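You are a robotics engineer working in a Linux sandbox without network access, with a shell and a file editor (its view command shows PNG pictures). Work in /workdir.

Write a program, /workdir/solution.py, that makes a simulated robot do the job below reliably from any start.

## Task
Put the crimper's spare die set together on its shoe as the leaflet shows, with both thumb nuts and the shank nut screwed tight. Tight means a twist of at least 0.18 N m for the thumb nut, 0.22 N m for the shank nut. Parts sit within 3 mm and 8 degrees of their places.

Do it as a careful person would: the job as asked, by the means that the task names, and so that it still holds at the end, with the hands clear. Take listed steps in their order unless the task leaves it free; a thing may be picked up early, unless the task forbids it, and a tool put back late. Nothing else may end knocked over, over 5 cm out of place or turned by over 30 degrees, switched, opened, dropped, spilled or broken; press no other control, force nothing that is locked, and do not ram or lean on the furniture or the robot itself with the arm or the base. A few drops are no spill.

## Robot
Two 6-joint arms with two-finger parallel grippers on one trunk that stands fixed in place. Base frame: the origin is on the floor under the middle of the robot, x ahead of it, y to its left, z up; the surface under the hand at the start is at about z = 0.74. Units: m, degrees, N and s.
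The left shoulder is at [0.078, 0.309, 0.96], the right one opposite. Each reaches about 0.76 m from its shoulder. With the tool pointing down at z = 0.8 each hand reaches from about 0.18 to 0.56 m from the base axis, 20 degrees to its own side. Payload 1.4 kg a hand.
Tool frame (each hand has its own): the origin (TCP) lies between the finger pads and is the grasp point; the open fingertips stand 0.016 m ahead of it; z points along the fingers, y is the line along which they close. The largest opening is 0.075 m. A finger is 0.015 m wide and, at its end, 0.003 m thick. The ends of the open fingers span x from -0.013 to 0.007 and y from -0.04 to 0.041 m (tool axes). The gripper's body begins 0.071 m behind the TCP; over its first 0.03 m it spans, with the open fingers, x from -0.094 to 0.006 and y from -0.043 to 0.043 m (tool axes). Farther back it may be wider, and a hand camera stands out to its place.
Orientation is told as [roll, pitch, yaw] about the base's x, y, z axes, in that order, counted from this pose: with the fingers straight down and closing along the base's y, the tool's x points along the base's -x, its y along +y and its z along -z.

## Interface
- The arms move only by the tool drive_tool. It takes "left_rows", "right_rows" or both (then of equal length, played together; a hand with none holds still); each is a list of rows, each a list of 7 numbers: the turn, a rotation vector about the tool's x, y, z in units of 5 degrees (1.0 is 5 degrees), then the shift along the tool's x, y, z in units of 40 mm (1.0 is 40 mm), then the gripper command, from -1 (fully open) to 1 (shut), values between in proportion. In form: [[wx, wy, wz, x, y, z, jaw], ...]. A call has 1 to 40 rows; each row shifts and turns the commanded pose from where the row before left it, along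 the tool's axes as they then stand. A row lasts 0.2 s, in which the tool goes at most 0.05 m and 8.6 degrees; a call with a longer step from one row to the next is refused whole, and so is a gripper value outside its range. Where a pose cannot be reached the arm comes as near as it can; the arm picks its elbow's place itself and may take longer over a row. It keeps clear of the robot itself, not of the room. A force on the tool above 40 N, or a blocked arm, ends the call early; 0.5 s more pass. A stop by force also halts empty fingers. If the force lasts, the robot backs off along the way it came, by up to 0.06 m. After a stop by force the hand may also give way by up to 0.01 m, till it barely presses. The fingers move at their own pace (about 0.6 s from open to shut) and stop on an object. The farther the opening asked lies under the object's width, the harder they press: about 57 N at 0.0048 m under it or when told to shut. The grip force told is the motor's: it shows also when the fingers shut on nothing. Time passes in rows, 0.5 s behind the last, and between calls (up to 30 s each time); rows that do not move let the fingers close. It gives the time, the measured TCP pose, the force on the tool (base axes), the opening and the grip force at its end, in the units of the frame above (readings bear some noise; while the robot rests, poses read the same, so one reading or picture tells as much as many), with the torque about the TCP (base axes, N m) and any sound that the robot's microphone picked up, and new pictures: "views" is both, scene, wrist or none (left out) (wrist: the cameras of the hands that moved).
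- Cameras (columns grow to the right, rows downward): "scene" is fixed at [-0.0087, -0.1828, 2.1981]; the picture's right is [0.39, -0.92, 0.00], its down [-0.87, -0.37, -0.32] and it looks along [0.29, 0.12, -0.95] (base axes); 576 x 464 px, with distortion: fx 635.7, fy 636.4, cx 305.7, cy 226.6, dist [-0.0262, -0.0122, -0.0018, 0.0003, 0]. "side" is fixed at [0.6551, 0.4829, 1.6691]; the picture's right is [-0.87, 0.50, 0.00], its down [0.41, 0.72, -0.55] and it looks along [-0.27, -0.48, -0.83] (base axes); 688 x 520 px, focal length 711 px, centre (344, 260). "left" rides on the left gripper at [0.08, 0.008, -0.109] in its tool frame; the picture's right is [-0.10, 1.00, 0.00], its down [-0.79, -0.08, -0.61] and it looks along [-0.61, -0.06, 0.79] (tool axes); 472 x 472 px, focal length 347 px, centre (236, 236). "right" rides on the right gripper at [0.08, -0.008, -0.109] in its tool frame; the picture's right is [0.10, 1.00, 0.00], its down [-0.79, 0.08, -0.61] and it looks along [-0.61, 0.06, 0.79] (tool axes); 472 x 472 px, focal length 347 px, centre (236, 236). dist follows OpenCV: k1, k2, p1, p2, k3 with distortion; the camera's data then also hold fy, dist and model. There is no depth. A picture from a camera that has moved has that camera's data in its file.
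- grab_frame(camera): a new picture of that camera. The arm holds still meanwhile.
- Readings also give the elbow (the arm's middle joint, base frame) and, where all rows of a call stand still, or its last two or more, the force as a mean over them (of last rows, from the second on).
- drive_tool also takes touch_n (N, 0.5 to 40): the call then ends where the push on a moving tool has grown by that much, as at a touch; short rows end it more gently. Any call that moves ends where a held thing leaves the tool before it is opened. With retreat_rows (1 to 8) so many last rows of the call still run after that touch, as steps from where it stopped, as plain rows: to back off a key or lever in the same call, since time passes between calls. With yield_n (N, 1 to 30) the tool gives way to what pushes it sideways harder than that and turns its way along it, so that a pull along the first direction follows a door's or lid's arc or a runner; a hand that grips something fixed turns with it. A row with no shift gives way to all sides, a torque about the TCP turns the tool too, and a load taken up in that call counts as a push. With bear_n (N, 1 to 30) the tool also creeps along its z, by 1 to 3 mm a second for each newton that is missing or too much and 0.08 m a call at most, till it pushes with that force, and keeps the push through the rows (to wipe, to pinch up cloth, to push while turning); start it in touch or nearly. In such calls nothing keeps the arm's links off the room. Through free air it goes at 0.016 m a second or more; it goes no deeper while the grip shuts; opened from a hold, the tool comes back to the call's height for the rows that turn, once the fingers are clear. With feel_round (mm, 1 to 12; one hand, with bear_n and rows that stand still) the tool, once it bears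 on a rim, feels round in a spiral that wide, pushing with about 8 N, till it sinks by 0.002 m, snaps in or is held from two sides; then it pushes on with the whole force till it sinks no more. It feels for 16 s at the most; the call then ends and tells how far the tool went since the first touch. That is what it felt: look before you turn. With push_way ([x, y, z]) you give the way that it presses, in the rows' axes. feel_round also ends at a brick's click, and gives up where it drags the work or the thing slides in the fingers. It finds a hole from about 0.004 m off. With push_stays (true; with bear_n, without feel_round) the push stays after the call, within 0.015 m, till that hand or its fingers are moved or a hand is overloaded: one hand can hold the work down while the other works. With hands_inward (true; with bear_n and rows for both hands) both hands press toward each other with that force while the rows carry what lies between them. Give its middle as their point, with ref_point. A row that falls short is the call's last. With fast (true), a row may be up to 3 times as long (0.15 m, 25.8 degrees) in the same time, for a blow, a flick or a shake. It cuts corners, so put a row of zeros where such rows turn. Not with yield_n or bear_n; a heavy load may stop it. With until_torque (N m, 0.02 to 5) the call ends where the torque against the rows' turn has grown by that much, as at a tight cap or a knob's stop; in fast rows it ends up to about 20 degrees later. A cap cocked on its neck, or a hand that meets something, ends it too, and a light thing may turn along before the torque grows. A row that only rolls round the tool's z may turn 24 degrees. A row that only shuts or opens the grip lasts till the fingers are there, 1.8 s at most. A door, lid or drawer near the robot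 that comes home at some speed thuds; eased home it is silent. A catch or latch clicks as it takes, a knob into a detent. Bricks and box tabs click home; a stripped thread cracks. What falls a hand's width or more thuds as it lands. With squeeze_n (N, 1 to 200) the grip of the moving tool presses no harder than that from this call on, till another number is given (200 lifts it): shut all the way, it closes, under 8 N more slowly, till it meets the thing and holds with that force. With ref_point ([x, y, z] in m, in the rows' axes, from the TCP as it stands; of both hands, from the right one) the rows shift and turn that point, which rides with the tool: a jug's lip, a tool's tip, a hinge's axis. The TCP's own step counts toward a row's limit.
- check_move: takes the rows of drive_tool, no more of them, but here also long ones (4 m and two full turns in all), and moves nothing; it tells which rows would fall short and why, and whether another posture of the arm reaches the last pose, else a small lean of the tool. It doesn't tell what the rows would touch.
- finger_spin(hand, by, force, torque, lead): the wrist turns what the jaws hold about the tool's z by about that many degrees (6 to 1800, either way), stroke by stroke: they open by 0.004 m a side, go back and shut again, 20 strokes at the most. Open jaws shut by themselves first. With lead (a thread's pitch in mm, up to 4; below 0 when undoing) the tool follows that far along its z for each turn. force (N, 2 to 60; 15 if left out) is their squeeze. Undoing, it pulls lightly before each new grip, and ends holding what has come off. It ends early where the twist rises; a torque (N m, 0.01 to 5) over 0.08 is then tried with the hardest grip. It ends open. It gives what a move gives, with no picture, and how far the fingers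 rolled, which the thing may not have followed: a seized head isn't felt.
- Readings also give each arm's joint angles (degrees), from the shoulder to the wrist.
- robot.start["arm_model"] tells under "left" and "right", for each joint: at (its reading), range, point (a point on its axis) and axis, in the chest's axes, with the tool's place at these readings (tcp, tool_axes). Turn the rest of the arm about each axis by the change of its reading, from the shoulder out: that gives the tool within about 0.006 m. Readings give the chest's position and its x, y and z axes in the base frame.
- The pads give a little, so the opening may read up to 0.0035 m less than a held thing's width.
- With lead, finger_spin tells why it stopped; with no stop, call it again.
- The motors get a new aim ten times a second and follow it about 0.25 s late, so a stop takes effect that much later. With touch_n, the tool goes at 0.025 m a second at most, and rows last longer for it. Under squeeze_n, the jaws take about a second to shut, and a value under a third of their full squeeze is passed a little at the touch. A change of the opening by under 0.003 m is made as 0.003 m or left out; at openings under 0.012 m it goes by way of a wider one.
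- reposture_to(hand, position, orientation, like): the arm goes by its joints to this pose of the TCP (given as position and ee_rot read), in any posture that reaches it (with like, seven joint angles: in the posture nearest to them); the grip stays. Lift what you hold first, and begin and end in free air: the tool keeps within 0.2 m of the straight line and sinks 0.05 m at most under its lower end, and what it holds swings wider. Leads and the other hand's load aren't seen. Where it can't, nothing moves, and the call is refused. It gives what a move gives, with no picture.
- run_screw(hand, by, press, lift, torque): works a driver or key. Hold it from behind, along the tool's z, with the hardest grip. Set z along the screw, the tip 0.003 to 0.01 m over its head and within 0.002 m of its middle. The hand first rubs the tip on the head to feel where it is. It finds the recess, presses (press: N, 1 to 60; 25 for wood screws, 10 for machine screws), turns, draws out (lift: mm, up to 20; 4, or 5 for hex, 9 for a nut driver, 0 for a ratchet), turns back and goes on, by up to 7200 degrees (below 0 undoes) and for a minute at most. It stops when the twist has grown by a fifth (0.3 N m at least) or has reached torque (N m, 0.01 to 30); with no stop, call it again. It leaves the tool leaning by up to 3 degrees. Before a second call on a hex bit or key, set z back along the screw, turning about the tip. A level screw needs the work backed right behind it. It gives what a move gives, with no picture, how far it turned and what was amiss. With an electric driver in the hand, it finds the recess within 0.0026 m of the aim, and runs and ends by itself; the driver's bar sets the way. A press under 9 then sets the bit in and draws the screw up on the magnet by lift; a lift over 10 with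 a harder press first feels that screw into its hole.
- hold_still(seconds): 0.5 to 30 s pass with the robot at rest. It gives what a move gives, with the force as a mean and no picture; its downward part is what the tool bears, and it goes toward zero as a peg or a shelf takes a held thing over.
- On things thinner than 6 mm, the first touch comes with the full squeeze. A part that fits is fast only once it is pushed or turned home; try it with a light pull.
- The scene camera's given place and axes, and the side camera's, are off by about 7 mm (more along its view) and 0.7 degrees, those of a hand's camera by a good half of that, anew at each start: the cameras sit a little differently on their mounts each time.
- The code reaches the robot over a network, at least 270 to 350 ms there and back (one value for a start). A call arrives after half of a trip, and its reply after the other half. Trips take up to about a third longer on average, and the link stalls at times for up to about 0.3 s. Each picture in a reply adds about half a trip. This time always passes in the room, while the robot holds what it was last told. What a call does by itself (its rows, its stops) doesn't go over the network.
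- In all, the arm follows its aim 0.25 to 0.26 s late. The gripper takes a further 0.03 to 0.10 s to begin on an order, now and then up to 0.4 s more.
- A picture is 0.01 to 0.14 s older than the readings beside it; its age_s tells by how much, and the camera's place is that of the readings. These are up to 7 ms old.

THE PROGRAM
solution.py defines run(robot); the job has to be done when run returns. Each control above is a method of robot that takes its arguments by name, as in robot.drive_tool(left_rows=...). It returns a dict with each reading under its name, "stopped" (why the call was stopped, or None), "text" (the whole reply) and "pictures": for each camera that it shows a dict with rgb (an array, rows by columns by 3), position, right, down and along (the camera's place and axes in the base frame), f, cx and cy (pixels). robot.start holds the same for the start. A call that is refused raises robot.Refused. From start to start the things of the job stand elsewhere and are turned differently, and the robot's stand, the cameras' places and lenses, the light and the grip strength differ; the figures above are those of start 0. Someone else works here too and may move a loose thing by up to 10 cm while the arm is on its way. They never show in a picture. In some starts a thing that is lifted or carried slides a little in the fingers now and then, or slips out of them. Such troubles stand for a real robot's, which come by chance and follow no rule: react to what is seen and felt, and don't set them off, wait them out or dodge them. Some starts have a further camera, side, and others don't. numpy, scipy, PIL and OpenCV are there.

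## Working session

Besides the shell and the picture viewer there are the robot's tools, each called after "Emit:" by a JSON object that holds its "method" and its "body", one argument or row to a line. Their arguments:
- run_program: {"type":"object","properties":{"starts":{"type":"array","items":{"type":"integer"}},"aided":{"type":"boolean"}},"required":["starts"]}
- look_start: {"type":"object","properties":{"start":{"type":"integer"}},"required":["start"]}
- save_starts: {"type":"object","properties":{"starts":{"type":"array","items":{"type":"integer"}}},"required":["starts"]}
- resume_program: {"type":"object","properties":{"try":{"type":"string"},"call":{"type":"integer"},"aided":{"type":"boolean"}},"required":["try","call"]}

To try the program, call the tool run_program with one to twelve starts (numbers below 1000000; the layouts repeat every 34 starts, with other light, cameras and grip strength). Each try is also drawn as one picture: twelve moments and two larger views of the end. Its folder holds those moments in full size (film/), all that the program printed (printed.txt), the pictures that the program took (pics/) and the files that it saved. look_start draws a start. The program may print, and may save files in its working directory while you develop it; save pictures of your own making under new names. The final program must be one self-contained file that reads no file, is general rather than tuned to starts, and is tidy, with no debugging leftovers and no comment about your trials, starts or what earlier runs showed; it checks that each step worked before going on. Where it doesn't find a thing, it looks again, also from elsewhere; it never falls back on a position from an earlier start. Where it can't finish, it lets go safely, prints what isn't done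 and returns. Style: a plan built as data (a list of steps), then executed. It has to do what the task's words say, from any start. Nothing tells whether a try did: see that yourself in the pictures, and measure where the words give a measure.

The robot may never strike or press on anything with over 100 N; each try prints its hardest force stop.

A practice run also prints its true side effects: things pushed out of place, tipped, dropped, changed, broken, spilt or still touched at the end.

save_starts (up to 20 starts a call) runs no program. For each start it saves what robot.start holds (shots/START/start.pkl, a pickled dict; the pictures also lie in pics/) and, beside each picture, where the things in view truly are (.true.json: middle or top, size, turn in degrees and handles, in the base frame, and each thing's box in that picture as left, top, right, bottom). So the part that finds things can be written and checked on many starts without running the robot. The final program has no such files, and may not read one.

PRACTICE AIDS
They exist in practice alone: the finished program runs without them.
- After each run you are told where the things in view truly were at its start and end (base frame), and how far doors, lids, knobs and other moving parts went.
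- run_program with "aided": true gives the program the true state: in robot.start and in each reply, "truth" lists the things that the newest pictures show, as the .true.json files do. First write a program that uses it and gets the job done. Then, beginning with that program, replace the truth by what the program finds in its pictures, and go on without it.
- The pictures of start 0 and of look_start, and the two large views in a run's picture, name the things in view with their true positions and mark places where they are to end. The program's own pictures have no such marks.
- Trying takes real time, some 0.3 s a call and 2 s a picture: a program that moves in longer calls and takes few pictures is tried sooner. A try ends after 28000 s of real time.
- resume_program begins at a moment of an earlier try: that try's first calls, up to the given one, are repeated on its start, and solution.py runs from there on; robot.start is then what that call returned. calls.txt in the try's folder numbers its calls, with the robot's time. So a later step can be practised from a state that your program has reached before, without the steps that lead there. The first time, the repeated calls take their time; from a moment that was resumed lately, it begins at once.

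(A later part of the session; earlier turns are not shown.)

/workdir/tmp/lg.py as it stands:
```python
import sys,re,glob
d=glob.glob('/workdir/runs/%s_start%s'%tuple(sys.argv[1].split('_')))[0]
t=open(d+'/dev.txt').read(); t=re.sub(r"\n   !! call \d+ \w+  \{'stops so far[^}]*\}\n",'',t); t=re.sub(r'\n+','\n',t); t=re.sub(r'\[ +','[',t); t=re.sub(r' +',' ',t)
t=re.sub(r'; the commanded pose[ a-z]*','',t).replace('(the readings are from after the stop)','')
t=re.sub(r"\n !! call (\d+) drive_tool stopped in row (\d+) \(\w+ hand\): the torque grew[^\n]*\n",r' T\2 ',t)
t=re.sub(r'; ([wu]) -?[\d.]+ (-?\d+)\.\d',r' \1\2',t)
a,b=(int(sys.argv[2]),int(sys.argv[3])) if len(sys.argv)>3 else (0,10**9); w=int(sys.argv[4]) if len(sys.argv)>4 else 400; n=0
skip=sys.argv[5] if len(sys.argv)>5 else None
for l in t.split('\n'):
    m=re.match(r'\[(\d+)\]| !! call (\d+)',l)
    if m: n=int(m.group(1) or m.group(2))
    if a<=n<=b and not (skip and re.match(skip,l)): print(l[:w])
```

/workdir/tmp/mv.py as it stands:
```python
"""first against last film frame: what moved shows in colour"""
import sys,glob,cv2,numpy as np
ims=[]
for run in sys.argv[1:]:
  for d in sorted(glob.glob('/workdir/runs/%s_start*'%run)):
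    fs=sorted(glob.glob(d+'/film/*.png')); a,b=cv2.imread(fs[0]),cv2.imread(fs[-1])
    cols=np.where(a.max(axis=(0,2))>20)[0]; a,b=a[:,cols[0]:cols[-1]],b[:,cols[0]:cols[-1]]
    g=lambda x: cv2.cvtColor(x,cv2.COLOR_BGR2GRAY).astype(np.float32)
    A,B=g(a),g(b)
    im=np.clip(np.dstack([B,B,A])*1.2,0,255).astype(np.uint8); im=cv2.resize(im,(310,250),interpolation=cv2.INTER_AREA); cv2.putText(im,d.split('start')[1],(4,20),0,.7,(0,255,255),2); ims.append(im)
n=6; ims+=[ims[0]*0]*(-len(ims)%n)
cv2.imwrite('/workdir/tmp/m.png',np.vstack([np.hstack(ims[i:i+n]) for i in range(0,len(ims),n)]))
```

Emit:
{"method": "run_program", "body": {
  "starts": [213,216,218,221,223,225,229,230,234,236,227,231]
}}

```text
start 213: the program ran to its end; ended at 2103 s after 948 calls; force stops 0; side effects: none; picture: runs/040_start213/film.png
truly, at the start (base frame, m): die block middle [0.318, -0.113, 0.751], turned 106.0 degrees; die clamp middle [0.303, -0.376, 0.745], turned -120.0 degrees; guide pillar middle [0.532, 0.278, 0.794], turned -59.0 degrees; die spring middle [0.421, 0.006, 0.762], turned -23.0 degrees; die clamp middle [0.412, -0.183, 0.745], turned -162.0 degrees; guide pillar middle [0.578, 0.2, 0.794], turned -59.0 degrees; die spring middle [0.354, -0.015, 0.762], turned 38.0 degrees; strip stop pin middle [0.317, 0.232, 0.753], turned -139.0 degrees; punch plate middle [0.598, -0.429, 0.758], turned 35.0 degrees; curling punch middle [0.472, 0.095, 0.763], turned -149.0 degrees; thumb nut middle [0.575, -0.08, 0.747], turned 59.0 degrees; thumb nut middle [0.299, -0.481, 0.747], turned 20.0 degrees; shank nut middle [0.445, -0.496, 0.757], turned 7.0 degrees; die parts board middle [0.422, -0.345, 0.744], turned -90.0 degrees; plate rest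 middle [0.561, -0.366, 0.747], turned -86.0 degrees; pin holder middle [0.521, 0.219, 0.754], turned -59.0 degrees
truly, at the end (base frame, m): die block middle [0.487, -0.08, 0.769], turned 90.0 degrees; die clamp middle [0.487, -0.111, 0.769], turned -90.0 degrees; guide pillar middle [0.486, -0.156, 0.79], turned -102.0 degrees; die spring middle [0.488, -0.004, 0.786], turned -9.0 degrees; die clamp middle [0.487, -0.049, 0.769], turned -90.0 degrees; guide pillar middle [0.488, -0.004, 0.79], turned -79.0 degrees; die spring middle [0.486, -0.156, 0.786], turned 90.0 degrees; strip stop pin middle [0.45, -0.08, 0.764], turned 90.0 degrees; punch plate middle [0.487, -0.08, 0.819], turned 88.0 degrees; curling punch middle [0.487, -0.08, 0.815], turned -153.0 degrees; thumb nut middle [0.487, -0.049, 0.781], turned 131.0 degrees; thumb nut middle [0.487, -0.111, 0.781], turned 153.0 degrees; shank nut middle [0.487, -0.08, 0.843], turned -157.0 degrees; die parts board middle [0.422, -0.345, 0.744], turned -90.0 degrees
[478] stop pin in the front hole: the stop pin is not where it was
[915] shank nut tight on the boss: the fingers do not get round the shank nut
cpu 376

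start 216: the program ran to its end; ended at 2569 s after 1155 calls; force stops 0; side effects: none; picture: runs/040_start216/film.png
truly, at the start (base frame, m): die block middle [0.586, -0.236, 0.759], turned -152.0 degrees; die clamp middle [0.47, 0.105, 0.745], turned 167.0 degrees; guide pillar middle [0.67, 0.346, 0.794], turned -94.0 degrees; die spring middle [0.395, 0.156, 0.762], turned 149.0 degrees; die clamp middle [0.393, -0.235, 0.745], turned 101.0 degrees; guide pillar middle [0.663, 0.256, 0.794], turned -94.0 degrees; die spring middle [0.518, 0.344, 0.762], turned -132.0 degrees; strip stop pin middle [0.509, 0.15, 0.753], turned 122.0 degrees; punch plate middle [0.671, -0.082, 0.759], turned -109.0 degrees; curling punch middle [0.447, 0.01, 0.763], turned 177.0 degrees; thumb nut middle [0.473, 0.05, 0.747], turned -26.0 degrees; thumb nut middle [0.404, -0.159, 0.747], turned -86.0 degrees; shank nut middle [0.499, -0.103, 0.765], turned 78.0 degrees; pin holder middle [0.626, 0.304, 0.754], turned -94.0 degrees
truly, at the end (base frame, m): die block middle [0.587, 0.07, 0.769], turned -91.0 degrees; die clamp middle [0.587, 0.101, 0.769], turned 89.0 degrees; guide pillar middle [0.586, -0.006, 0.79], turned -140.0 degrees; die spring middle [0.588, 0.146, 0.786], turned 93.0 degrees; die clamp middle [0.587, 0.039, 0.769], turned 89.0 degrees; guide pillar middle [0.588, 0.146, 0.79], turned -101.0 degrees; die spring middle [0.586, -0.006, 0.786], turned -158.0 degrees; strip stop pin middle [0.55, 0.07, 0.764], turned 108.0 degrees; punch plate middle [0.587, 0.071, 0.819], turned 88.0 degrees; curling punch middle [0.587, 0.071, 0.815], turned -179.0 degrees; thumb nut middle [0.587, 0.101, 0.781], turned -43.0 degrees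; thumb nut middle [0.587, 0.039, 0.781], turned -115.0 degrees; shank nut middle [0.587, 0.071, 0.843], turned -126.0 degrees
[142] clamp on the right stud: the left arm stopped: stopped in row 4 (left hand): the held thing left the tool; the commanded pose is now the measured one
[849] punch plate on the pillars: the punch plate has slipped
[898] punch plate on the pillars: the punch plate has slipped
cpu 431

start 218: the program ran to its end; ended at 3011 s after 1162 calls; force stops 0; side effects: none; picture: runs/040_start218/film.png
truly, at the start (base frame, m): die block middle [0.314, -0.082, 0.751], turned -131.0 degrees; die clamp middle [0.532, 0.155, 0.745], turned 59.0 degrees; guide pillar middle [0.492, 0.325, 0.794], turned -90.0 degrees; die spring middle [0.766, 0.34, 0.762], turned 121.0 degrees; die clamp middle [0.351, -0.006, 0.745], turned 13.0 degrees; guide pillar middle [0.492, 0.235, 0.794], turned -90.0 degrees; die spring middle [0.576, 0.254, 0.762], turned -95.0 degrees; strip stop pin middle [0.366, 0.318, 0.753], turned 159.0 degrees; punch plate middle [0.645, -0.35, 0.76], turned 4.0 degrees; curling punch middle [0.303, 0.003, 0.763], turned -126.0 degrees; thumb nut middle [0.57, 0.053, 0.747], turned 130.0 degrees; thumb nut middle [0.38, -0.396, 0.747], turned -133.0 degrees; shank nut middle [0.59, -0.113, 0.757], turned 168.0 degrees; die parts board middle [0.422, -0.245, 0.744], turned -90.0 degrees; pin holder middle [0.452, 0.28, 0.754], turned -90.0 degrees
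truly, at the end (base frame, m): die block middle [0.487, 0.021, 0.769], turned -90.0 degrees; die clamp middle [0.487, 0.051, 0.769], turned -89.0 degrees; guide pillar middle [0.487, -0.056, 0.79], turned -146.0 degrees; die spring middle [0.487, -0.056, 0.786], turned 76.0 degrees; die clamp middle [0.487, -0.011, 0.769], turned 90.0 degrees; guide pillar middle [0.487, 0.096, 0.79], turned -101.0 degrees; die spring middle [0.486, 0.096, 0.786], turned -149.0 degrees; strip stop pin middle [0.45, 0.02, 0.764], turned 160.0 degrees; punch plate middle [0.487, 0.02, 0.819], turned 89.0 degrees; curling punch middle [0.486, 0.02, 0.815], turned -129.0 degrees; thumb nut middle [0.487, 0.051, 0.781], turned 62.0 degrees; thumb nut middle [0.487, -0.011, 0.781], turned 168.0 degrees; shank nut middle [0.487, 0.02, 0.843], turned 119.0 degrees
[248] clamp on the right stud: the clamp is not where it was
[880] spring over the right pillar: the left arm does not reach
cpu 852

start 221: the program ran to its end; ended at 2196 s after 948 calls; force stops 0; side effects: none; picture: runs/040_start221/film.png
truly, at the start (base frame, m): die block middle [0.457, -0.112, 0.756], turned 59.0 degrees; die clamp middle [0.269, -0.245, 0.753], turned -164.0 degrees; guide pillar middle [0.346, 0.287, 0.794], turned -88.0 degrees; die spring middle [0.515, 0.149, 0.762], turned -80.0 degrees; die clamp middle [0.668, -0.3, 0.745], turned -12.0 degrees; guide pillar middle [0.349, 0.198, 0.794], turned -88.0 degrees; die spring middle [0.452, 0.337, 0.762], turned 61.0 degrees; strip stop pin middle [0.241, 0.089, 0.753], turned 7.0 degrees; punch plate middle [0.52, -0.36, 0.75], turned -178.0 degrees; curling punch middle [0.409, 0.408, 0.763], turned 34.0 degrees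; thumb nut middle [0.274, -0.07, 0.747], turned -164.0 degrees; thumb nut middle [0.429, -0.427, 0.747], turned 9.0 degrees; shank nut middle [0.327, 0.025, 0.757], turned 5.0 degrees; pin holder middle [0.308, 0.241, 0.754], turned -88.0 degrees; die parts board middle [0.329, -0.233, 0.744], turned -81.0 degrees; plate rest middle [0.517, -0.245, 0.747], turned -90.0 degrees
truly, at the end (base frame, m): die block middle [0.437, 0.02, 0.769], turned 90.0 degrees; die clamp middle [0.436, 0.052, 0.769], turned -90.0 degrees; guide pillar middle [0.436, -0.056, 0.79], turned 139.0 degrees; die spring middle [0.438, 0.096, 0.786], turned -125.0 degrees; die clamp middle [0.438, -0.011, 0.769], turned 90.0 degrees; guide pillar middle [0.438, 0.096, 0.79], turned -79.0 degrees; die spring middle [0.436, -0.056, 0.786], turned 23.0 degrees; strip stop pin middle [0.4, 0.02, 0.764], turned 102.0 degrees; punch plate middle [0.437, 0.021, 0.819], turned -92.0 degrees; curling punch middle [0.438, 0.021, 0.815], turned 134.0 degrees; thumb nut middle [0.437, 0.051, 0.781], turned 164.0 degrees; thumb nut middle [0.437, -0.011, 0.781], turned 106.0 degrees; shank nut middle [0.437, 0.021, 0.843], turned 126.0 degrees; pin holder middle [0.308, 0.241, 0.754], turned -88.0 degrees
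[38] die block in its pocket: the die block is not where it was
[760] punch through the boss: the left arm stopped: stopped in row 7 (left hand): the held thing left the tool; the commanded pose is now the measured one
cpu 397

start 223: the program ran to its end; ended at 2191 s after 1034 calls; force stops 1, the hardest at 40 N; side effects: none; picture: runs/040_start223/film.png
truly, at the start (base frame, m): die block middle [0.239, -0.137, 0.751], turned 97.0 degrees; die clamp middle [0.286, 0.056, 0.745], turned -54.0 degrees; guide pillar middle [0.424, 0.316, 0.794], turned -94.0 degrees; die spring middle [0.494, 0.209, 0.762], turned 44.0 degrees; die clamp middle [0.283, -0.316, 0.75], turned 29.0 degrees; guide pillar middle [0.418, 0.226, 0.794], turned -94.0 degrees; die spring middle [0.597, 0.397, 0.762], turned 67.0 degrees; strip stop pin middle [0.333, 0.054, 0.753], turned -161.0 degrees; punch plate middle [0.569, -0.273, 0.76], turned 19.0 degrees; curling punch middle [0.516, 0.31, 0.763], turned -86.0 degrees; thumb nut middle [0.324, 0.145, 0.747], turned -49.0 degrees; thumb nut middle [0.323, -0.023, 0.747], turned 174.0 degrees; shank nut middle [0.269, -0.043, 0.757], turned -17.0 degrees; pin holder middle [0.381, 0.274, 0.754], turned -94.0 degrees; die parts board middle [0.372, -0.245, 0.744], turned -90.0 degrees; plate rest middle [0.526, -0.256, 0.747], turned -88.0 degrees
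truly, at the end (base frame, m): die block middle [0.437, 0.02, 0.769], turned -90.0 degrees; die clamp middle [0.437, 0.052, 0.769], turned -90.0 degrees; guide pillar middle [0.436, -0.056, 0.79], turned -124.0 degrees; die spring middle [0.438, 0.096, 0.786], turned 13.0 degrees; die clamp middle [0.437, -0.011, 0.769], turned 91.0 degrees; guide pillar middle [0.438, 0.096, 0.79], turned -102.0 degrees; die spring middle [0.436, -0.056, 0.786], turned 8.0 degrees; strip stop pin middle [0.4, 0.021, 0.764], turned -118.0 degrees; punch plate middle [0.437, 0.02, 0.819], turned 89.0 degrees; curling punch middle [0.437, 0.02, 0.815], turned 173.0 degrees; thumb nut middle [0.437, -0.011, 0.781], turned -106.0 degrees; thumb nut middle [0.437, 0.051, 0.781], turned -63.0 degrees; shank nut middle [0.437, 0.02, 0.843], turned 147.0 degrees
[851] punch through the boss: the left arm stopped: stopped in row 9 (left hand): the force on the tool passed its limit at 40 N (the readings are from after the stop); the commanded pose is now the measured one
cpu 307

start 225: the program ran to its end; ended at 1915 s after 897 calls; force stops 0; side effects: none; picture: runs/040_start225/film.png
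truly, at the start (base frame, m): die block middle [0.335, 0.166, 0.751], turned 141.0 degrees; die clamp middle [0.466, -0.348, 0.745], turned 105.0 degrees; guide pillar middle [0.442, 0.38, 0.794], turned -94.0 degrees; die spring middle [0.517, 0.32, 0.762], turned -75.0 degrees; die clamp middle [0.454, -0.233, 0.751], turned -70.0 degrees; guide pillar middle [0.436, 0.291, 0.794], turned -94.0 degrees; die spring middle [0.511, 0.487, 0.762], turned -9.0 degrees; strip stop pin middle [0.484, 0.447, 0.753], turned 133.0 degrees; punch plate middle [0.585, -0.173, 0.757], turned -151.0 degrees; curling punch middle [0.273, 0.216, 0.763], turned 148.0 degrees; thumb nut middle [0.281, 0.004, 0.747], turned -106.0 degrees; thumb nut middle [0.439, -0.043, 0.755], turned 173.0 degrees; shank nut middle [0.361, -0.119, 0.765], turned 81.0 degrees; pin holder middle [0.399, 0.338, 0.754], turned -94.0 degrees; die parts board middle [0.372, -0.145, 0.744], turned -90.0 degrees; plate rest middle [0.521, -0.118, 0.747], turned -96.0 degrees
truly, at the end (base frame, m): die block middle [0.437, 0.12, 0.769], turned 90.0 degrees; die clamp middle [0.437, 0.089, 0.769], turned -90.0 degrees; guide pillar middle [0.436, 0.044, 0.79], turned -147.0 degrees; die spring middle [0.438, 0.196, 0.786], turned -161.0 degrees; die clamp middle [0.437, 0.151, 0.769], turned 91.0 degrees; guide pillar middle [0.438, 0.196, 0.79], turned -124.0 degrees; die spring middle [0.436, 0.044, 0.786], turned -116.0 degrees; strip stop pin middle [0.4, 0.12, 0.764], turned 148.0 degrees; punch plate middle [0.437, 0.121, 0.819], turned -92.0 degrees; curling punch middle [0.437, 0.12, 0.815], turned 71.0 degrees; thumb nut middle [0.437, 0.089, 0.781], turned -156.0 degrees; thumb nut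 middle [0.437, 0.151, 0.781], turned 128.0 degrees; shank nut middle [0.437, 0.121, 0.843], turned -121.0 degrees; pin holder middle [0.399, 0.338, 0.754], turned -94.0 degrees
[377] thumb nut tight on the right stud: the fingers do not get round the thumb nut
[760] shank nut tight on the boss: the right arm stopped: stopped in row 5 (right hand): the held thing left the tool; the commanded pose is now the measured one
cpu 299

start 229: the program ran to its end; ended at 2546 s after 737 calls; force stops 0; side effects: none; picture: runs/040_start229/film.png
truly, at the start (base frame, m): die block middle [0.443, -0.228, 0.759], turned 46.0 degrees; die clamp middle [0.71, -0.247, 0.745], turned -157.0 degrees; guide pillar middle [0.502, 0.344, 0.794], turned -93.0 degrees; die spring middle [0.35, 0.285, 0.762], turned -138.0 degrees; die clamp middle [0.552, -0.439, 0.745], turned -117.0 degrees; guide pillar middle [0.497, 0.255, 0.794], turned -93.0 degrees; die spring middle [0.429, -0.077, 0.762], turned -11.0 degrees; strip stop pin middle [0.662, 0.022, 0.753], turned 40.0 degrees; punch plate middle [0.572, -0.262, 0.764], turned -96.0 degrees; curling punch middle [0.602, 0.347, 0.763], turned 141.0 degrees; thumb nut middle [0.608, 0.081, 0.747], turned -22.0 degrees; thumb nut middle [0.615, -0.108, 0.747], turned 76.0 degrees; shank nut middle [0.502, -0.323, 0.765], turned -84.0 degrees; pin holder middle [0.46, 0.302, 0.754], turned -93.0 degrees; die parts board middle [0.462, -0.242, 0.744], turned -79.0 degrees
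truly, at the end (base frame, m): die block middle [0.537, 0.02, 0.769], turned 90.0 degrees; die clamp middle [0.538, 0.052, 0.769], turned -90.0 degrees; guide pillar middle [0.502, 0.344, 0.794], turned -93.0 degrees; die spring middle [0.35, 0.285, 0.762], turned -138.0 degrees; die clamp middle [0.537, -0.011, 0.769], turned -90.0 degrees; guide pillar middle [0.497, 0.255, 0.794], turned -93.0 degrees; die spring middle [0.355, -0.086, 0.762], turned -15.0 degrees; strip stop pin middle [0.662, 0.022, 0.753], turned 40.0 degrees; punch plate middle [0.361, -0.021, 0.75], turned -152.0 degrees; curling punch middle [0.602, 0.347, 0.763], turned 141.0 degrees; thumb nut middle [0.565, 0.096, 0.777], turned 90.0 degrees; thumb nut middle [0.537, 0.051, 0.781], turned 117.0 degrees; shank nut middle [0.491, -0.324, 0.765], turned -170.0 degrees
[170] thumb nut tight on the left stud: the left arm stopped: stopped in row 10 (left hand): the held thing left the tool; the commanded pose is now the measured one
[232] thumb nut tight on the left stud: the thumb nut is not where it was
[480] thumb nut tight on the right stud: the thumb nut is not where it was
[492] thumb nut tight on the right stud: the thumb nut is not where it was
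[504] thumb nut tight on the right stud: the thumb nut is not where it was
[516] thumb nut tight on the right stud: the thumb nut is not where it was
[528] thumb nut tight on the right stud: the thumb nut is not where it was
[598] thumb nut tight on the right stud: the thumb nut is not where it was
[610] thumb nut tight on the right stud: the thumb nut is not where it was
[658] thumb nut tight on the right stud: the thumb nut is not where it was
[698] thumb nut tight on the right stud: the thumb nut is not where it was
[710] thumb nut tight on the right stud: the thumb nut is not where it was
[722] thumb nut tight on the right stud: the thumb nut is not where it was
[734] thumb nut tight on the right stud: the thumb nut is not where it was
[734] Stopped, because the thumb nut is not where it was.  Not done: thumb nut tight on the right stud; stop pin in the front hole; pillar in the left hole; pillar in the right hole; spring over the left pillar; spring over the right pillar; punch plate on the pillars; punch through the boss; shank nut tight on the boss.
cpu 1098

start 230: the program ran to its end; ended at 2027 s after 906 calls; force stops 0; side effects: none; picture: runs/040_start230/film.png
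truly, at the start (base frame, m): die block middle [0.404, 0.042, 0.751], turned 94.0 degrees; die clamp middle [0.596, 0.271, 0.745], turned 135.0 degrees; guide pillar middle [0.464, 0.409, 0.794], turned -63.0 degrees; die spring middle [0.403, 0.495, 0.762], turned 57.0 degrees; die clamp middle [0.706, -0.191, 0.745], turned 54.0 degrees; guide pillar middle [0.505, 0.328, 0.794], turned -63.0 degrees; die spring middle [0.646, 0.124, 0.762], turned 104.0 degrees; strip stop pin middle [0.573, 0.49, 0.753], turned -120.0 degrees; punch plate middle [0.565, -0.008, 0.757], turned -153.0 degrees; curling punch middle [0.417, 0.146, 0.763], turned 62.0 degrees; thumb nut middle [0.361, -0.167, 0.747], turned 131.0 degrees; thumb nut middle [0.356, -0.265, 0.747], turned -42.0 degrees; shank nut middle [0.596, 0.121, 0.757], turned 91.0 degrees; pin holder middle [0.449, 0.351, 0.754], turned -63.0 degrees; die parts board middle [0.497, -0.129, 0.744], turned -84.0 degrees
truly, at the end (base frame, m): die block middle [0.537, 0.121, 0.769], turned 90.0 degrees; die clamp middle [0.537, 0.152, 0.769], turned 90.0 degrees; guide pillar middle [0.537, 0.045, 0.79], turned -102.0 degrees; die spring middle [0.538, 0.044, 0.786], turned 27.0 degrees; die clamp middle [0.536, 0.089, 0.769], turned 91.0 degrees; guide pillar middle [0.537, 0.197, 0.79], turned -79.0 degrees; die spring middle [0.537, 0.197, 0.786], turned 63.0 degrees; strip stop pin middle [0.5, 0.12, 0.764], turned -136.0 degrees; punch plate middle [0.537, 0.121, 0.819], turned -91.0 degrees; curling punch middle [0.538, 0.121, 0.815], turned 91.0 degrees; thumb nut middle [0.537, 0.151, 0.781], turned 129.0 degrees; thumb nut middle [0.537, 0.089, 0.781], turned -68.0 degrees; shank nut middle [0.537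, 0.121, 0.843], turned -141.0 degrees
cpu 420

start 234: the program ran to its end; ended at 2606 s after 964 calls; force stops 0; side effects: none; picture: runs/040_start234/film.png
truly, at the start (base frame, m): die block middle [0.427, 0.012, 0.751], turned -163.0 degrees; die clamp middle [0.726, -0.226, 0.745], turned 14.0 degrees; guide pillar middle [0.437, 0.29, 0.794], turned -86.0 degrees; die spring middle [0.52, 0.173, 0.762], turned -73.0 degrees; die clamp middle [0.481, -0.358, 0.752], turned 84.0 degrees; guide pillar middle [0.443, 0.2, 0.794], turned -86.0 degrees; die spring middle [0.487, 0.377, 0.762], turned -28.0 degrees; strip stop pin middle [0.631, 0.365, 0.753], turned 26.0 degrees; punch plate middle [0.605, -0.22, 0.764], turned 88.0 degrees; curling punch middle [0.335, 0.036, 0.763], turned -53.0 degrees; thumb nut middle [0.348, -0.239, 0.747], turned -145.0 degrees; thumb nut middle [0.516, -0.204, 0.755], turned 88.0 degrees; shank nut middle [0.547, -0.124, 0.756], turned -57.0 degrees; die parts board middle [0.471, -0.249, 0.744], turned -93.0 degrees; pin holder middle [0.4, 0.243, 0.754], turned -86.0 degrees
truly, at the end (base frame, m): die block middle [0.537, 0.021, 0.769], turned -90.0 degrees; die clamp middle [0.536, 0.051, 0.769], turned 90.0 degrees; guide pillar middle [0.537, -0.056, 0.789], turned -166.0 degrees; die spring middle [0.536, 0.096, 0.786], turned -88.0 degrees; die clamp middle [0.537, -0.011, 0.769], turned -90.0 degrees; guide pillar middle [0.537, 0.096, 0.79], turned -105.0 degrees; die spring middle [0.537, -0.056, 0.787], turned -87.0 degrees; strip stop pin middle [0.5, 0.02, 0.764], turned 23.0 degrees; punch plate middle [0.537, 0.019, 0.819], turned 90.0 degrees; curling punch middle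 [0.537, 0.019, 0.815], turned -99.0 degrees; thumb nut middle [0.537, -0.011, 0.781], turned -167.0 degrees; thumb nut middle [0.537, 0.051, 0.781], turned 129.0 degrees; shank nut middle [0.547, -0.124, 0.756], turned -57.0 degrees
[715] spring over the right pillar: the left arm stopped: stopped in row 5 (left hand): the held thing left the tool; the commanded pose is now the measured one
[895] shank nut tight on the boss: no way to take the shank nut to its place
[901] shank nut tight on the boss: no way to take the shank nut to its place
[907] shank nut tight on the boss: no way to take the shank nut to its place
[913] shank nut tight on the boss: no way to take the shank nut to its place
[919] shank nut tight on the boss: no way to take the shank nut to its place
[925] shank nut tight on the boss: no way to take the shank nut to its place
[931] shank nut tight on the boss: no way to take the shank nut to its place
[937] shank nut tight on the boss: no way to take the shank nut to its place
[943] shank nut tight on the boss: no way to take the shank nut to its place
[949] shank nut tight on the boss: no way to take the shank nut to its place
[955] shank nut tight on the boss: no way to take the shank nut to its place
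[961] shank nut tight on the boss: no way to take the shank nut to its place
[961] Stopped, because no way to take the shank nut to its place.  Not done: shank nut tight on the boss.
cpu 1163

start 236: the program ran to its end; ended at 1083 s after 242 calls; force stops 0; side effects: none; picture: runs/040_start236/film.png
truly, at the start (base frame, m): die block middle [0.268, -0.415, 0.756], turned 94.0 degrees; die clamp middle [0.292, -0.127, 0.745], turned 72.0 degrees; guide pillar middle [0.361, 0.285, 0.794], turned -94.0 degrees; die spring middle [0.533, 0.157, 0.762], turned -11.0 degrees; die clamp middle [0.636, -0.274, 0.745], turned -169.0 degrees; guide pillar middle [0.354, 0.195, 0.794], turned -94.0 degrees; die spring middle [0.579, 0.365, 0.762], turned -26.0 degrees; strip stop pin middle [0.398, 0.349, 0.753], turned -25.0 degrees; punch plate middle [0.509, -0.236, 0.764], turned 88.0 degrees; curling punch middle [0.281, -0.058, 0.763], turned -10.0 degrees; thumb nut middle [0.338, -0.019, 0.747], turned 172.0 degrees; thumb nut middle [0.242, -0.261, 0.747], turned 38.0 degrees; shank nut middle [0.493, -0.416, 0.757], turned -179.0 degrees; die parts board middle [0.358, -0.305, 0.744], turned -90.0 degrees; plate rest middle [0.534, -0.26, 0.747], turned -90.0 degrees; pin holder middle [0.317, 0.243, 0.754], turned -94.0 degrees
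truly, at the end (base frame, m): die block middle [0.437, -0.03, 0.769], turned 90.0 degrees; die clamp middle [0.292, -0.127, 0.745], turned 72.0 degrees; guide pillar middle [0.361, 0.285, 0.794], turned -94.0 degrees; die spring middle [0.533, 0.157, 0.762], turned -11.0 degrees; die clamp middle [0.636, -0.274, 0.745], turned -169.0 degrees; guide pillar middle [0.354, 0.195, 0.794], turned -94.0 degrees; die spring middle [0.579, 0.365, 0.762], turned -26.0 degrees; strip stop pin middle [0.398, 0.349, 0.753], turned -25.0 degrees; punch plate middle [0.509, -0.236, 0.764], turned 88.0 degrees; curling punch middle [0.281, -0.058, 0.763], turned -10.0 degrees; thumb nut middle [0.338, -0.019, 0.747], turned 172.0 degrees; thumb nut middle [0.242, -0.261, 0.747], turned 38.0 degrees; shank nut middle [0.493, -0.416, 0.757], turned -179.0 degrees; die parts board middle [0.358, -0.305, 0.744], turned -90.0 degrees; pin holder middle [0.317, 0.243, 0.754], turned -94.0 degrees
[84] die block in its pocket: the right arm stopped: stopped in row 2 (right hand): the held thing left the tool; the commanded pose is now the measured one
[239] Stopped, because the die block is not to be found.  Not done: die block in its pocket; clamp on the left stud; clamp on the right stud; thumb nut tight on the left stud; thumb nut tight on the right stud; stop pin in the front hole; pillar in the left hole; pillar in the right hole; spring over the left pillar; spring over the right pillar; punch plate on the pillars; punch through the boss; shank nut tight on the boss.
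cpu 768

start 227: the program ran to its end; ended at 1971 s after 874 calls; force stops 0; side effects: none; picture: runs/040_start227/film.png
truly, at the start (base frame, m): die block middle [0.461, -0.388, 0.751], turned -23.0 degrees; die clamp middle [0.552, -0.415, 0.745], turned 154.0 degrees; guide pillar middle [0.388, 0.326, 0.794], turned -74.0 degrees; die spring middle [0.383, 0.131, 0.762], turned -47.0 degrees; die clamp middle [0.299, -0.142, 0.745], turned 33.0 degrees; guide pillar middle [0.412, 0.24, 0.794], turned -74.0 degrees; die spring middle [0.511, 0.355, 0.762], turned -47.0 degrees; strip stop pin middle [0.506, 0.139, 0.753], turned 50.0 degrees; punch plate middle [0.339, -0.374, 0.755], turned -72.0 degrees; curling punch middle [0.527, 0.255, 0.763], turned -49.0 degrees; thumb nut middle [0.346, 0.045, 0.747], turned -61.0 degrees; thumb nut middle [0.359, -0.04, 0.747], turned 51.0 degrees; shank nut middle [0.366, -0.175, 0.765], turned 54.0 degrees; pin holder middle [0.361, 0.272, 0.754], turned -74.0 degrees; die parts board middle [0.422, -0.245, 0.744], turned -90.0 degrees; plate rest middle [0.567, -0.245, 0.747], turned -90.0 degrees
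truly, at the end (base frame, m): die block middle [0.487, 0.02, 0.769], turned -90.0 degrees; die clamp middle [0.487, -0.012, 0.769], turned -90.0 degrees; guide pillar middle [0.486, -0.056, 0.79], turned -45.0 degrees; die spring middle [0.488, 0.096, 0.786], turned -61.0 degrees; die clamp middle [0.486, 0.052, 0.769], turned 90.0 degrees; guide pillar middle [0.488, 0.096, 0.79], turned -89.0 degrees; die spring middle [0.486, -0.056, 0.786], turned -95.0 degrees; strip stop pin middle [0.45, 0.02, 0.764], turned 138.0 degrees; punch plate middle [0.487, 0.021, 0.819], turned 88.0 degrees; thumb nut middle [0.487, 0.051, 0.781], turned -109.0 degrees; thumb nut middle [0.487, -0.011, 0.781], turned 29.0 degrees; shank nut middle [0.487, 0.021, 0.843], turned -108.0 degrees; pin holder middle [0.361, 0.272, 0.754], turned -74.0 degrees
[734] shank nut tight on the boss: the right arm stopped: stopped in row 3 (right hand): the arm was blocked; the commanded pose is now the measured one
cpu 345

start 231: the program ran to its end; ended at 2009 s after 916 calls; force stops 0; side effects: none; picture: runs/040_start231/film.png
truly, at the start (base frame, m): die block middle [0.324, -0.391, 0.757], turned -77.0 degrees; die clamp middle [0.562, -0.506, 0.745], turned 75.0 degrees; guide pillar middle [0.51, 0.272, 0.794], turned -111.0 degrees; die spring middle [0.587, 0.038, 0.762], turned 68.0 degrees; die clamp middle [0.383, -0.23, 0.753], turned 113.0 degrees; guide pillar middle [0.479, 0.187, 0.794], turned -111.0 degrees; die spring middle [0.329, -0.022, 0.762], turned -95.0 degrees; strip stop pin middle [0.416, 0.076, 0.753], turned 73.0 degrees; punch plate middle [0.632, -0.342, 0.761], turned -40.0 degrees; curling punch middle [0.684, 0.348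, 0.763], turned -121.0 degrees; thumb nut middle [0.358, 0.043, 0.747], turned 15.0 degrees; thumb nut middle [0.333, -0.111, 0.747], turned -6.0 degrees; shank nut middle [0.529, -0.157, 0.757], turned -168.0 degrees; die parts board middle [0.39, -0.286, 0.744], turned -103.0 degrees; pin holder middle [0.457, 0.243, 0.754], turned -111.0 degrees; plate rest middle [0.574, -0.295, 0.747], turned -80.0 degrees
truly, at the end (base frame, m): die block middle [0.487, -0.03, 0.769], turned -90.0 degrees; die clamp middle [0.487, -0.061, 0.769], turned -90.0 degrees; guide pillar middle [0.486, -0.106, 0.79], turned -146.0 degrees; die spring middle [0.488, 0.046, 0.786], turned 55.0 degrees; die clamp middle [0.486, 0.001, 0.769], turned -90.0 degrees; guide pillar middle [0.488, 0.046, 0.79], turned -124.0 degrees; die spring middle [0.487, -0.106, 0.786], turned -112.0 degrees; strip stop pin middle [0.45, -0.03, 0.764], turned 89.0 degrees; punch plate middle [0.487, -0.029, 0.819], turned 88.0 degrees; curling punch middle [0.487, -0.029, 0.815], turned 164.0 degrees; thumb nut middle [0.487, 0.001, 0.781], turned -28.0 degrees; thumb nut middle [0.487, -0.061, 0.781], turned 83.0 degrees; shank nut middle [0.487, -0.029, 0.843], turned -28.0 degrees
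[100] clamp on the right stud: the clamp is not where it was
cpu 366
```

```bash
cd /workdir && python tmp/lg.py 040_236 60 240 260 | head -70; python tmp/mv.py 040
```

```text
[66] t=210 PICK die block right direct tilt 5 cost 0.6 opening 42.0; 
[79] place direct cost 1.0 drop 0 width 23.6 slid [-1.1 -0.2 -0.9 -0.2 -0.5 -0.4]; 
 !! call 84 drive_tool stopped in row 2 (right hand): the held thing left the tool{}
[84] die block in its pocket: the right arm stopped: stopped in row 2 (right hand): the held thing left the tool
[90] weak die block 0.58/0.78 at [0.43, -0.037, 0.771] tilt 1 
[96] weak die block 0.48/0.76 at [0.431, -0.037, 0.77] tilt 0 
[96] weak die block 0.49/0.76 at [0.432, -0.037, 0.769] tilt 0 
[100] weak carton 0.54/0.58 at [0.68, -0.56, 0.77] tilt 0 
[100] weak carton 0.54/0.58 at [0.679, -0.56, 0.77] tilt 0 
[108] extra shank nut 0.55/0.69 at [0.429, -0.059, 0.784] tilt 116 
[112] extra shank nut 0.53/0.67 at [0.431, -0.019, 0.775] tilt 110 
[112] weak die block 0.52/0.74 at [0.432, -0.036, 0.769] tilt 0 
[112] extra shank nut 0.54/0.69 at [0.432, -0.019, 0.774] tilt 110 
[112] weak die block 0.49/0.66 at [0.427, -0.033, 0.777] tilt 3 
[120] extra punch 0.56/0.72 at [0.375, -0.113, 0.746] tilt 86 
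[120] extra shank nut 0.48/0.69 at [0.441, -0.061, 0.792] tilt 114 
[133] weak die block 0.44/0.67 at [0.431, -0.04, 0.775] tilt 0 
[133] weak die block 0.44/0.67 at [0.431, -0.04, 0.775] tilt 0 
[133] weak die block 0.44/0.67 at [0.431, -0.04, 0.775] tilt 0 
[133] weak die block 0.44/0.67 at [0.431, -0.04, 0.775] tilt 0 
[133] weak die block 0.44/0.67 at [0.431, -0.04, 0.775] tilt 0 
[133] weak die block 0.44/0.67 at [0.431, -0.04, 0.775] tilt 0 
[133] weak die block 0.44/0.67 at [0.431, -0.04, 0.775] tilt 0 
[133] weak die block 0.44/0.67 at [0.431, -0.04, 0.775] tilt 0 
[136] extra shank nut 0.51/0.69 at [0.432, -0.017, 0.778] tilt 117 
[136] weak die block 0.44/0.66 at [0.431, -0.033, 0.775] tilt 3 
[136] extra shank nut 0.51/0.70 at [0.431, -0.01, 0.793] tilt 117 
[136] extra shank nut 0.52/0.72 at [0.431, -0.01, 0.793] tilt 117 
[138] weak die block 0.45/0.64 at [0.433, -0.032, 0.775] tilt 0 
[138] weak die block 0.45/0.64 at [0.433, -0.032, 0.775] tilt 0 
[138] weak die block 0.45/0.64 at [0.433, -0.032, 0.775] tilt 0 
[138] weak die block 0.45/0.64 at [0.433, -0.032, 0.775] tilt 0 
[138] weak die block 0.45/0.64 at [0.433, -0.032, 0.775] tilt 0 
[160] extra thumb nut 0.77/0.82 at [0.384, 0.279, 0.781] tilt 90 
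[170] extra thumb nut 0.82/0.87 at [0.388, 0.287, 0.78] tilt 90 
[188] weak die block 0.49/0.65 at [0.432, -0.036, 0.77] tilt 3 
[190] weak die block 0.44/0.64 at [0.431, -0.031, 0.776] tilt 0 
[190] weak die block 0.50/0.69 at [0.431, -0.029, 0.779] tilt 3 
[190] weak die block 0.45/0.64 at [0.433, -0.032, 0.775] tilt 0 
[190] weak die block 0.45/0.63 at [0.433, -0.032, 0.775] tilt 0 
[190] weak die block 0.46/0.64 at [0.433, -0.032, 0.775] tilt 0 
[199] weak die block 0.46/0.67 at [0.432, -0.037, 0.77] tilt 0 
[205] extra thumb nut 0.44/0.44 at [0.547, -0.225, 0.744] tilt 7 
[221] weak carton 0.67/0.70 at [0.678, -0.561, 0.77] tilt 0 
[221] FOUND carton 0.67/0.70 at [0.678, -0.561, 0.77] tilt 0 
[239] Stopped, because the die block is not to be found. Not done: die block in its pocket; clamp on the left stud; clamp on the right stud; thumb nut tight on the left stud; thumb nut tight on the right stud; stop pin in the front hole; pillar in the left hol
```

View /workdir/tmp/m.png

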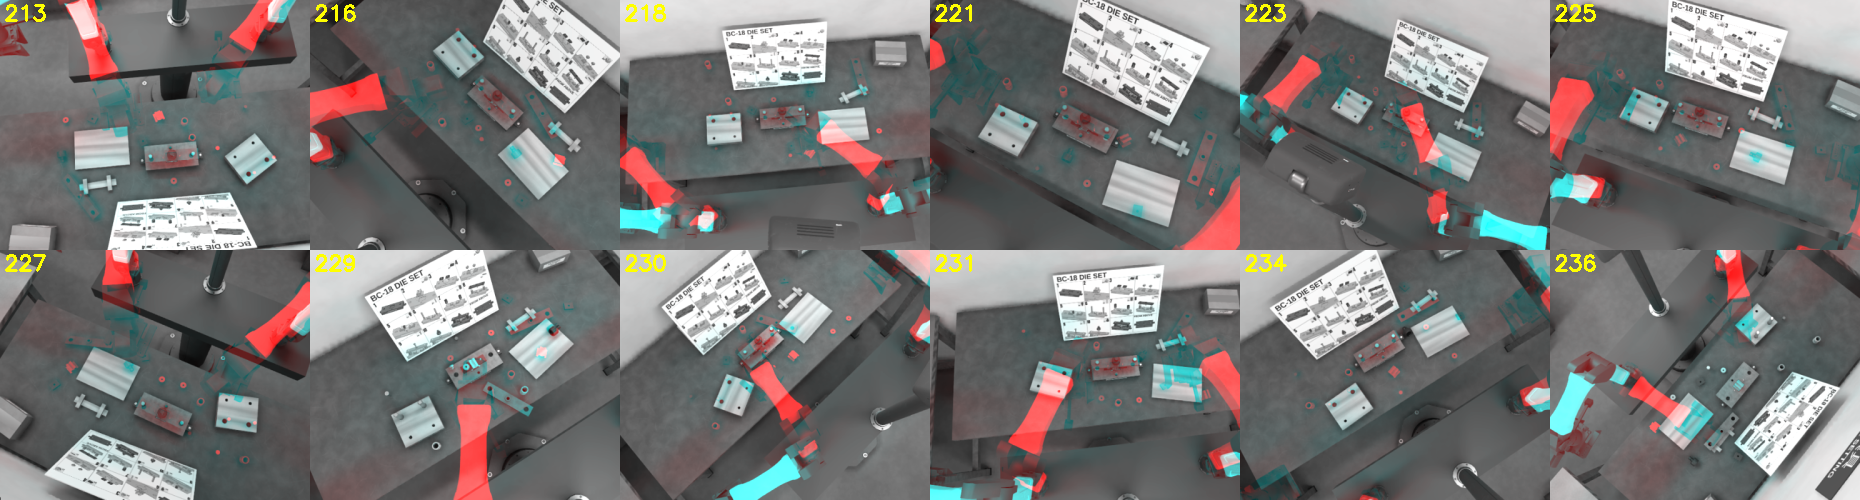

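```bash
cd /workdir && python tmp/lg.py 040_229 160 540 220 '^z ' | head -90; echo; python tmp/lg.py 040_234 0 120 200 | grep -i "shank\|PICK"; python tmp/lg.py 040_234 860 905 200
```

```text
[169] place direct cost 1.4 drop 4.5 width 23.9 slid [1.9 0. -0. 0. 0.7 -0.1]; 
 !! call 170 drive_tool stopped in row 10 (left hand): the held thing left the tool{}
[170] thumb nut tight on the left stud: the left arm stopped: stopped in row 10 (left hand): the held thing left the tool
[179] FORGOT spring; 
[179] FOUND spring 0.67/0.67 at [0.358, -0.079, 0.761] tilt 0 
[181] weak thumb nut 0.57/0.67 at [0.565, 0.076, 0.777] tilt 91 
[187] weak thumb nut 0.52/0.65 at [0.565, 0.075, 0.777] tilt 90 
[193] weak thumb nut 0.54/0.65 at [0.565, 0.075, 0.777] tilt 91 
[196] weak thumb nut 0.53/0.66 at [0.565, 0.076, 0.777] tilt 90 
[196] weak thumb nut 0.51/0.65 at [0.565, 0.077, 0.777] tilt 90 
[199] weak thumb nut 0.48/0.62 at [0.565, 0.075, 0.777] tilt 91 
[206] weak thumb nut 0.45/0.63 at [0.565, 0.076, 0.777] tilt 91 
[219] FOUND thumb nut 0.54/0.66 at [0.57, 0.075, 0.776] tilt 89 sits 42.5 2.4 96.9; 
[224] t=796 PICK thumb nut left direct tilt 50 cost 1.9 opening 42.6; 
[232] FORGOT thumb nut; 
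[232] thumb nut tight on the left stud: the thumb nut is not where it was
[241] FOUND thumb nut 0.84/0.89 at [0.508, 0.256, 0.781] tilt 90 sits 177.2 -34.2 0.3; 
[244] t=899 PICK thumb nut right direct tilt 35 cost 1.4 opening 42.6; 
[258] place direct cost 2.6 drop 4.5 width 24.2 slid [1.4 -0.2 0.1 0.9 0.4 -0.4]; 
[260] FORGOT thumb nut; over [0.1 -0.1 12.1 0.1 -0.1 0.2]; in 0 5.6; in 0 5.5; 
[280] FOUND thumb nut 0.67/0.72 at [0.525, 0.352, 0.779] tilt 92 sits 0.1 6.0 0.4; sits 0.2 5.8 0.3; 
SCREW left tilt 30 sweep 40.0 -90.0; 
[476] done: thumb nut tight on the left stud
sits 360.2 5.5 91.9; 
[480] FORGOT thumb nut; 
[480] thumb nut tight on the right stud: the thumb nut is not where it was
[490] FOUND thumb nut 0.79/0.84 at [0.524, 0.353, 0.781] tilt 90 sits 360.2 6.6 90.1; 
[492] FORGOT thumb nut; 
[492] thumb nut tight on the right stud: the thumb nut is not where it was
[502] FOUND thumb nut 0.62/0.67 at [0.525, 0.352, 0.78] tilt 92 sits 360.0 6.1 91.5; 
[504] FORGOT thumb nut; 
[504] thumb nut tight on the right stud: the thumb nut is not where it was
[514] FOUND thumb nut 0.81/0.86 at [0.524, 0.353, 0.781] tilt 90 sits 360.0 6.5 89.9; 
[516] FORGOT thumb nut; 
[516] thumb nut tight on the right stud: the thumb nut is not where it was
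[526] FOUND thumb nut 0.75/0.81 at [0.524, 0.353, 0.781] tilt 90 sits 360.1 6.5 89.5; 
[528] FORGOT thumb nut; 
[528] thumb nut tight on the right stud: the thumb nut is not where it was

[28] FOUND shank nut 0.70/0.70 at [0.544, -0.142, 0.755] tilt 114 
[37] t=144 PICK die block left direct tilt 30 cost 0.9 opening 42.0; 
[66] t=228 PICK punch plate right via tilt 20 cost 2.4 opening 38.4; 
[92] t=291 PICK clamp right direct tilt 51 cost 4.2 opening 46.0; 
[861] done: punch plate on the pillars
sits 201.6 -51.7 0.2; 
[864] t=2067 PICK punch left direct tilt 30 cost 0.5 opening 34.0; 
[877] place direct cost 1.4 drop 0 width 14.3 slid [-0.3 0.1 0.1 0.1 -0.1 0.3]; over [0.5 -1.3 32.5 0.7 0.1 -0. ]; in 0 18.4; in 0 5.1; in 0 1.0; sits 0.2 0.6 0.3; 
[892] done: punch through the boss
sits 145.7 -56.7 122.2; 
[895] shank nut tight on the boss: no way to take the shank nut to its place
[899] FOUND shank nut 0.71/0.71 at [0.544, -0.143, 0.756] tilt 114 sits 144.9 -56.7 122.1; 
[901] shank nut tight on the boss: no way to take the shank nut to its place
[905] FOUND shank nut 0.68/0.69 at [0.543, -0.143, 0.757] tilt 114 sits 144.7 -55.9 122.1; 
```

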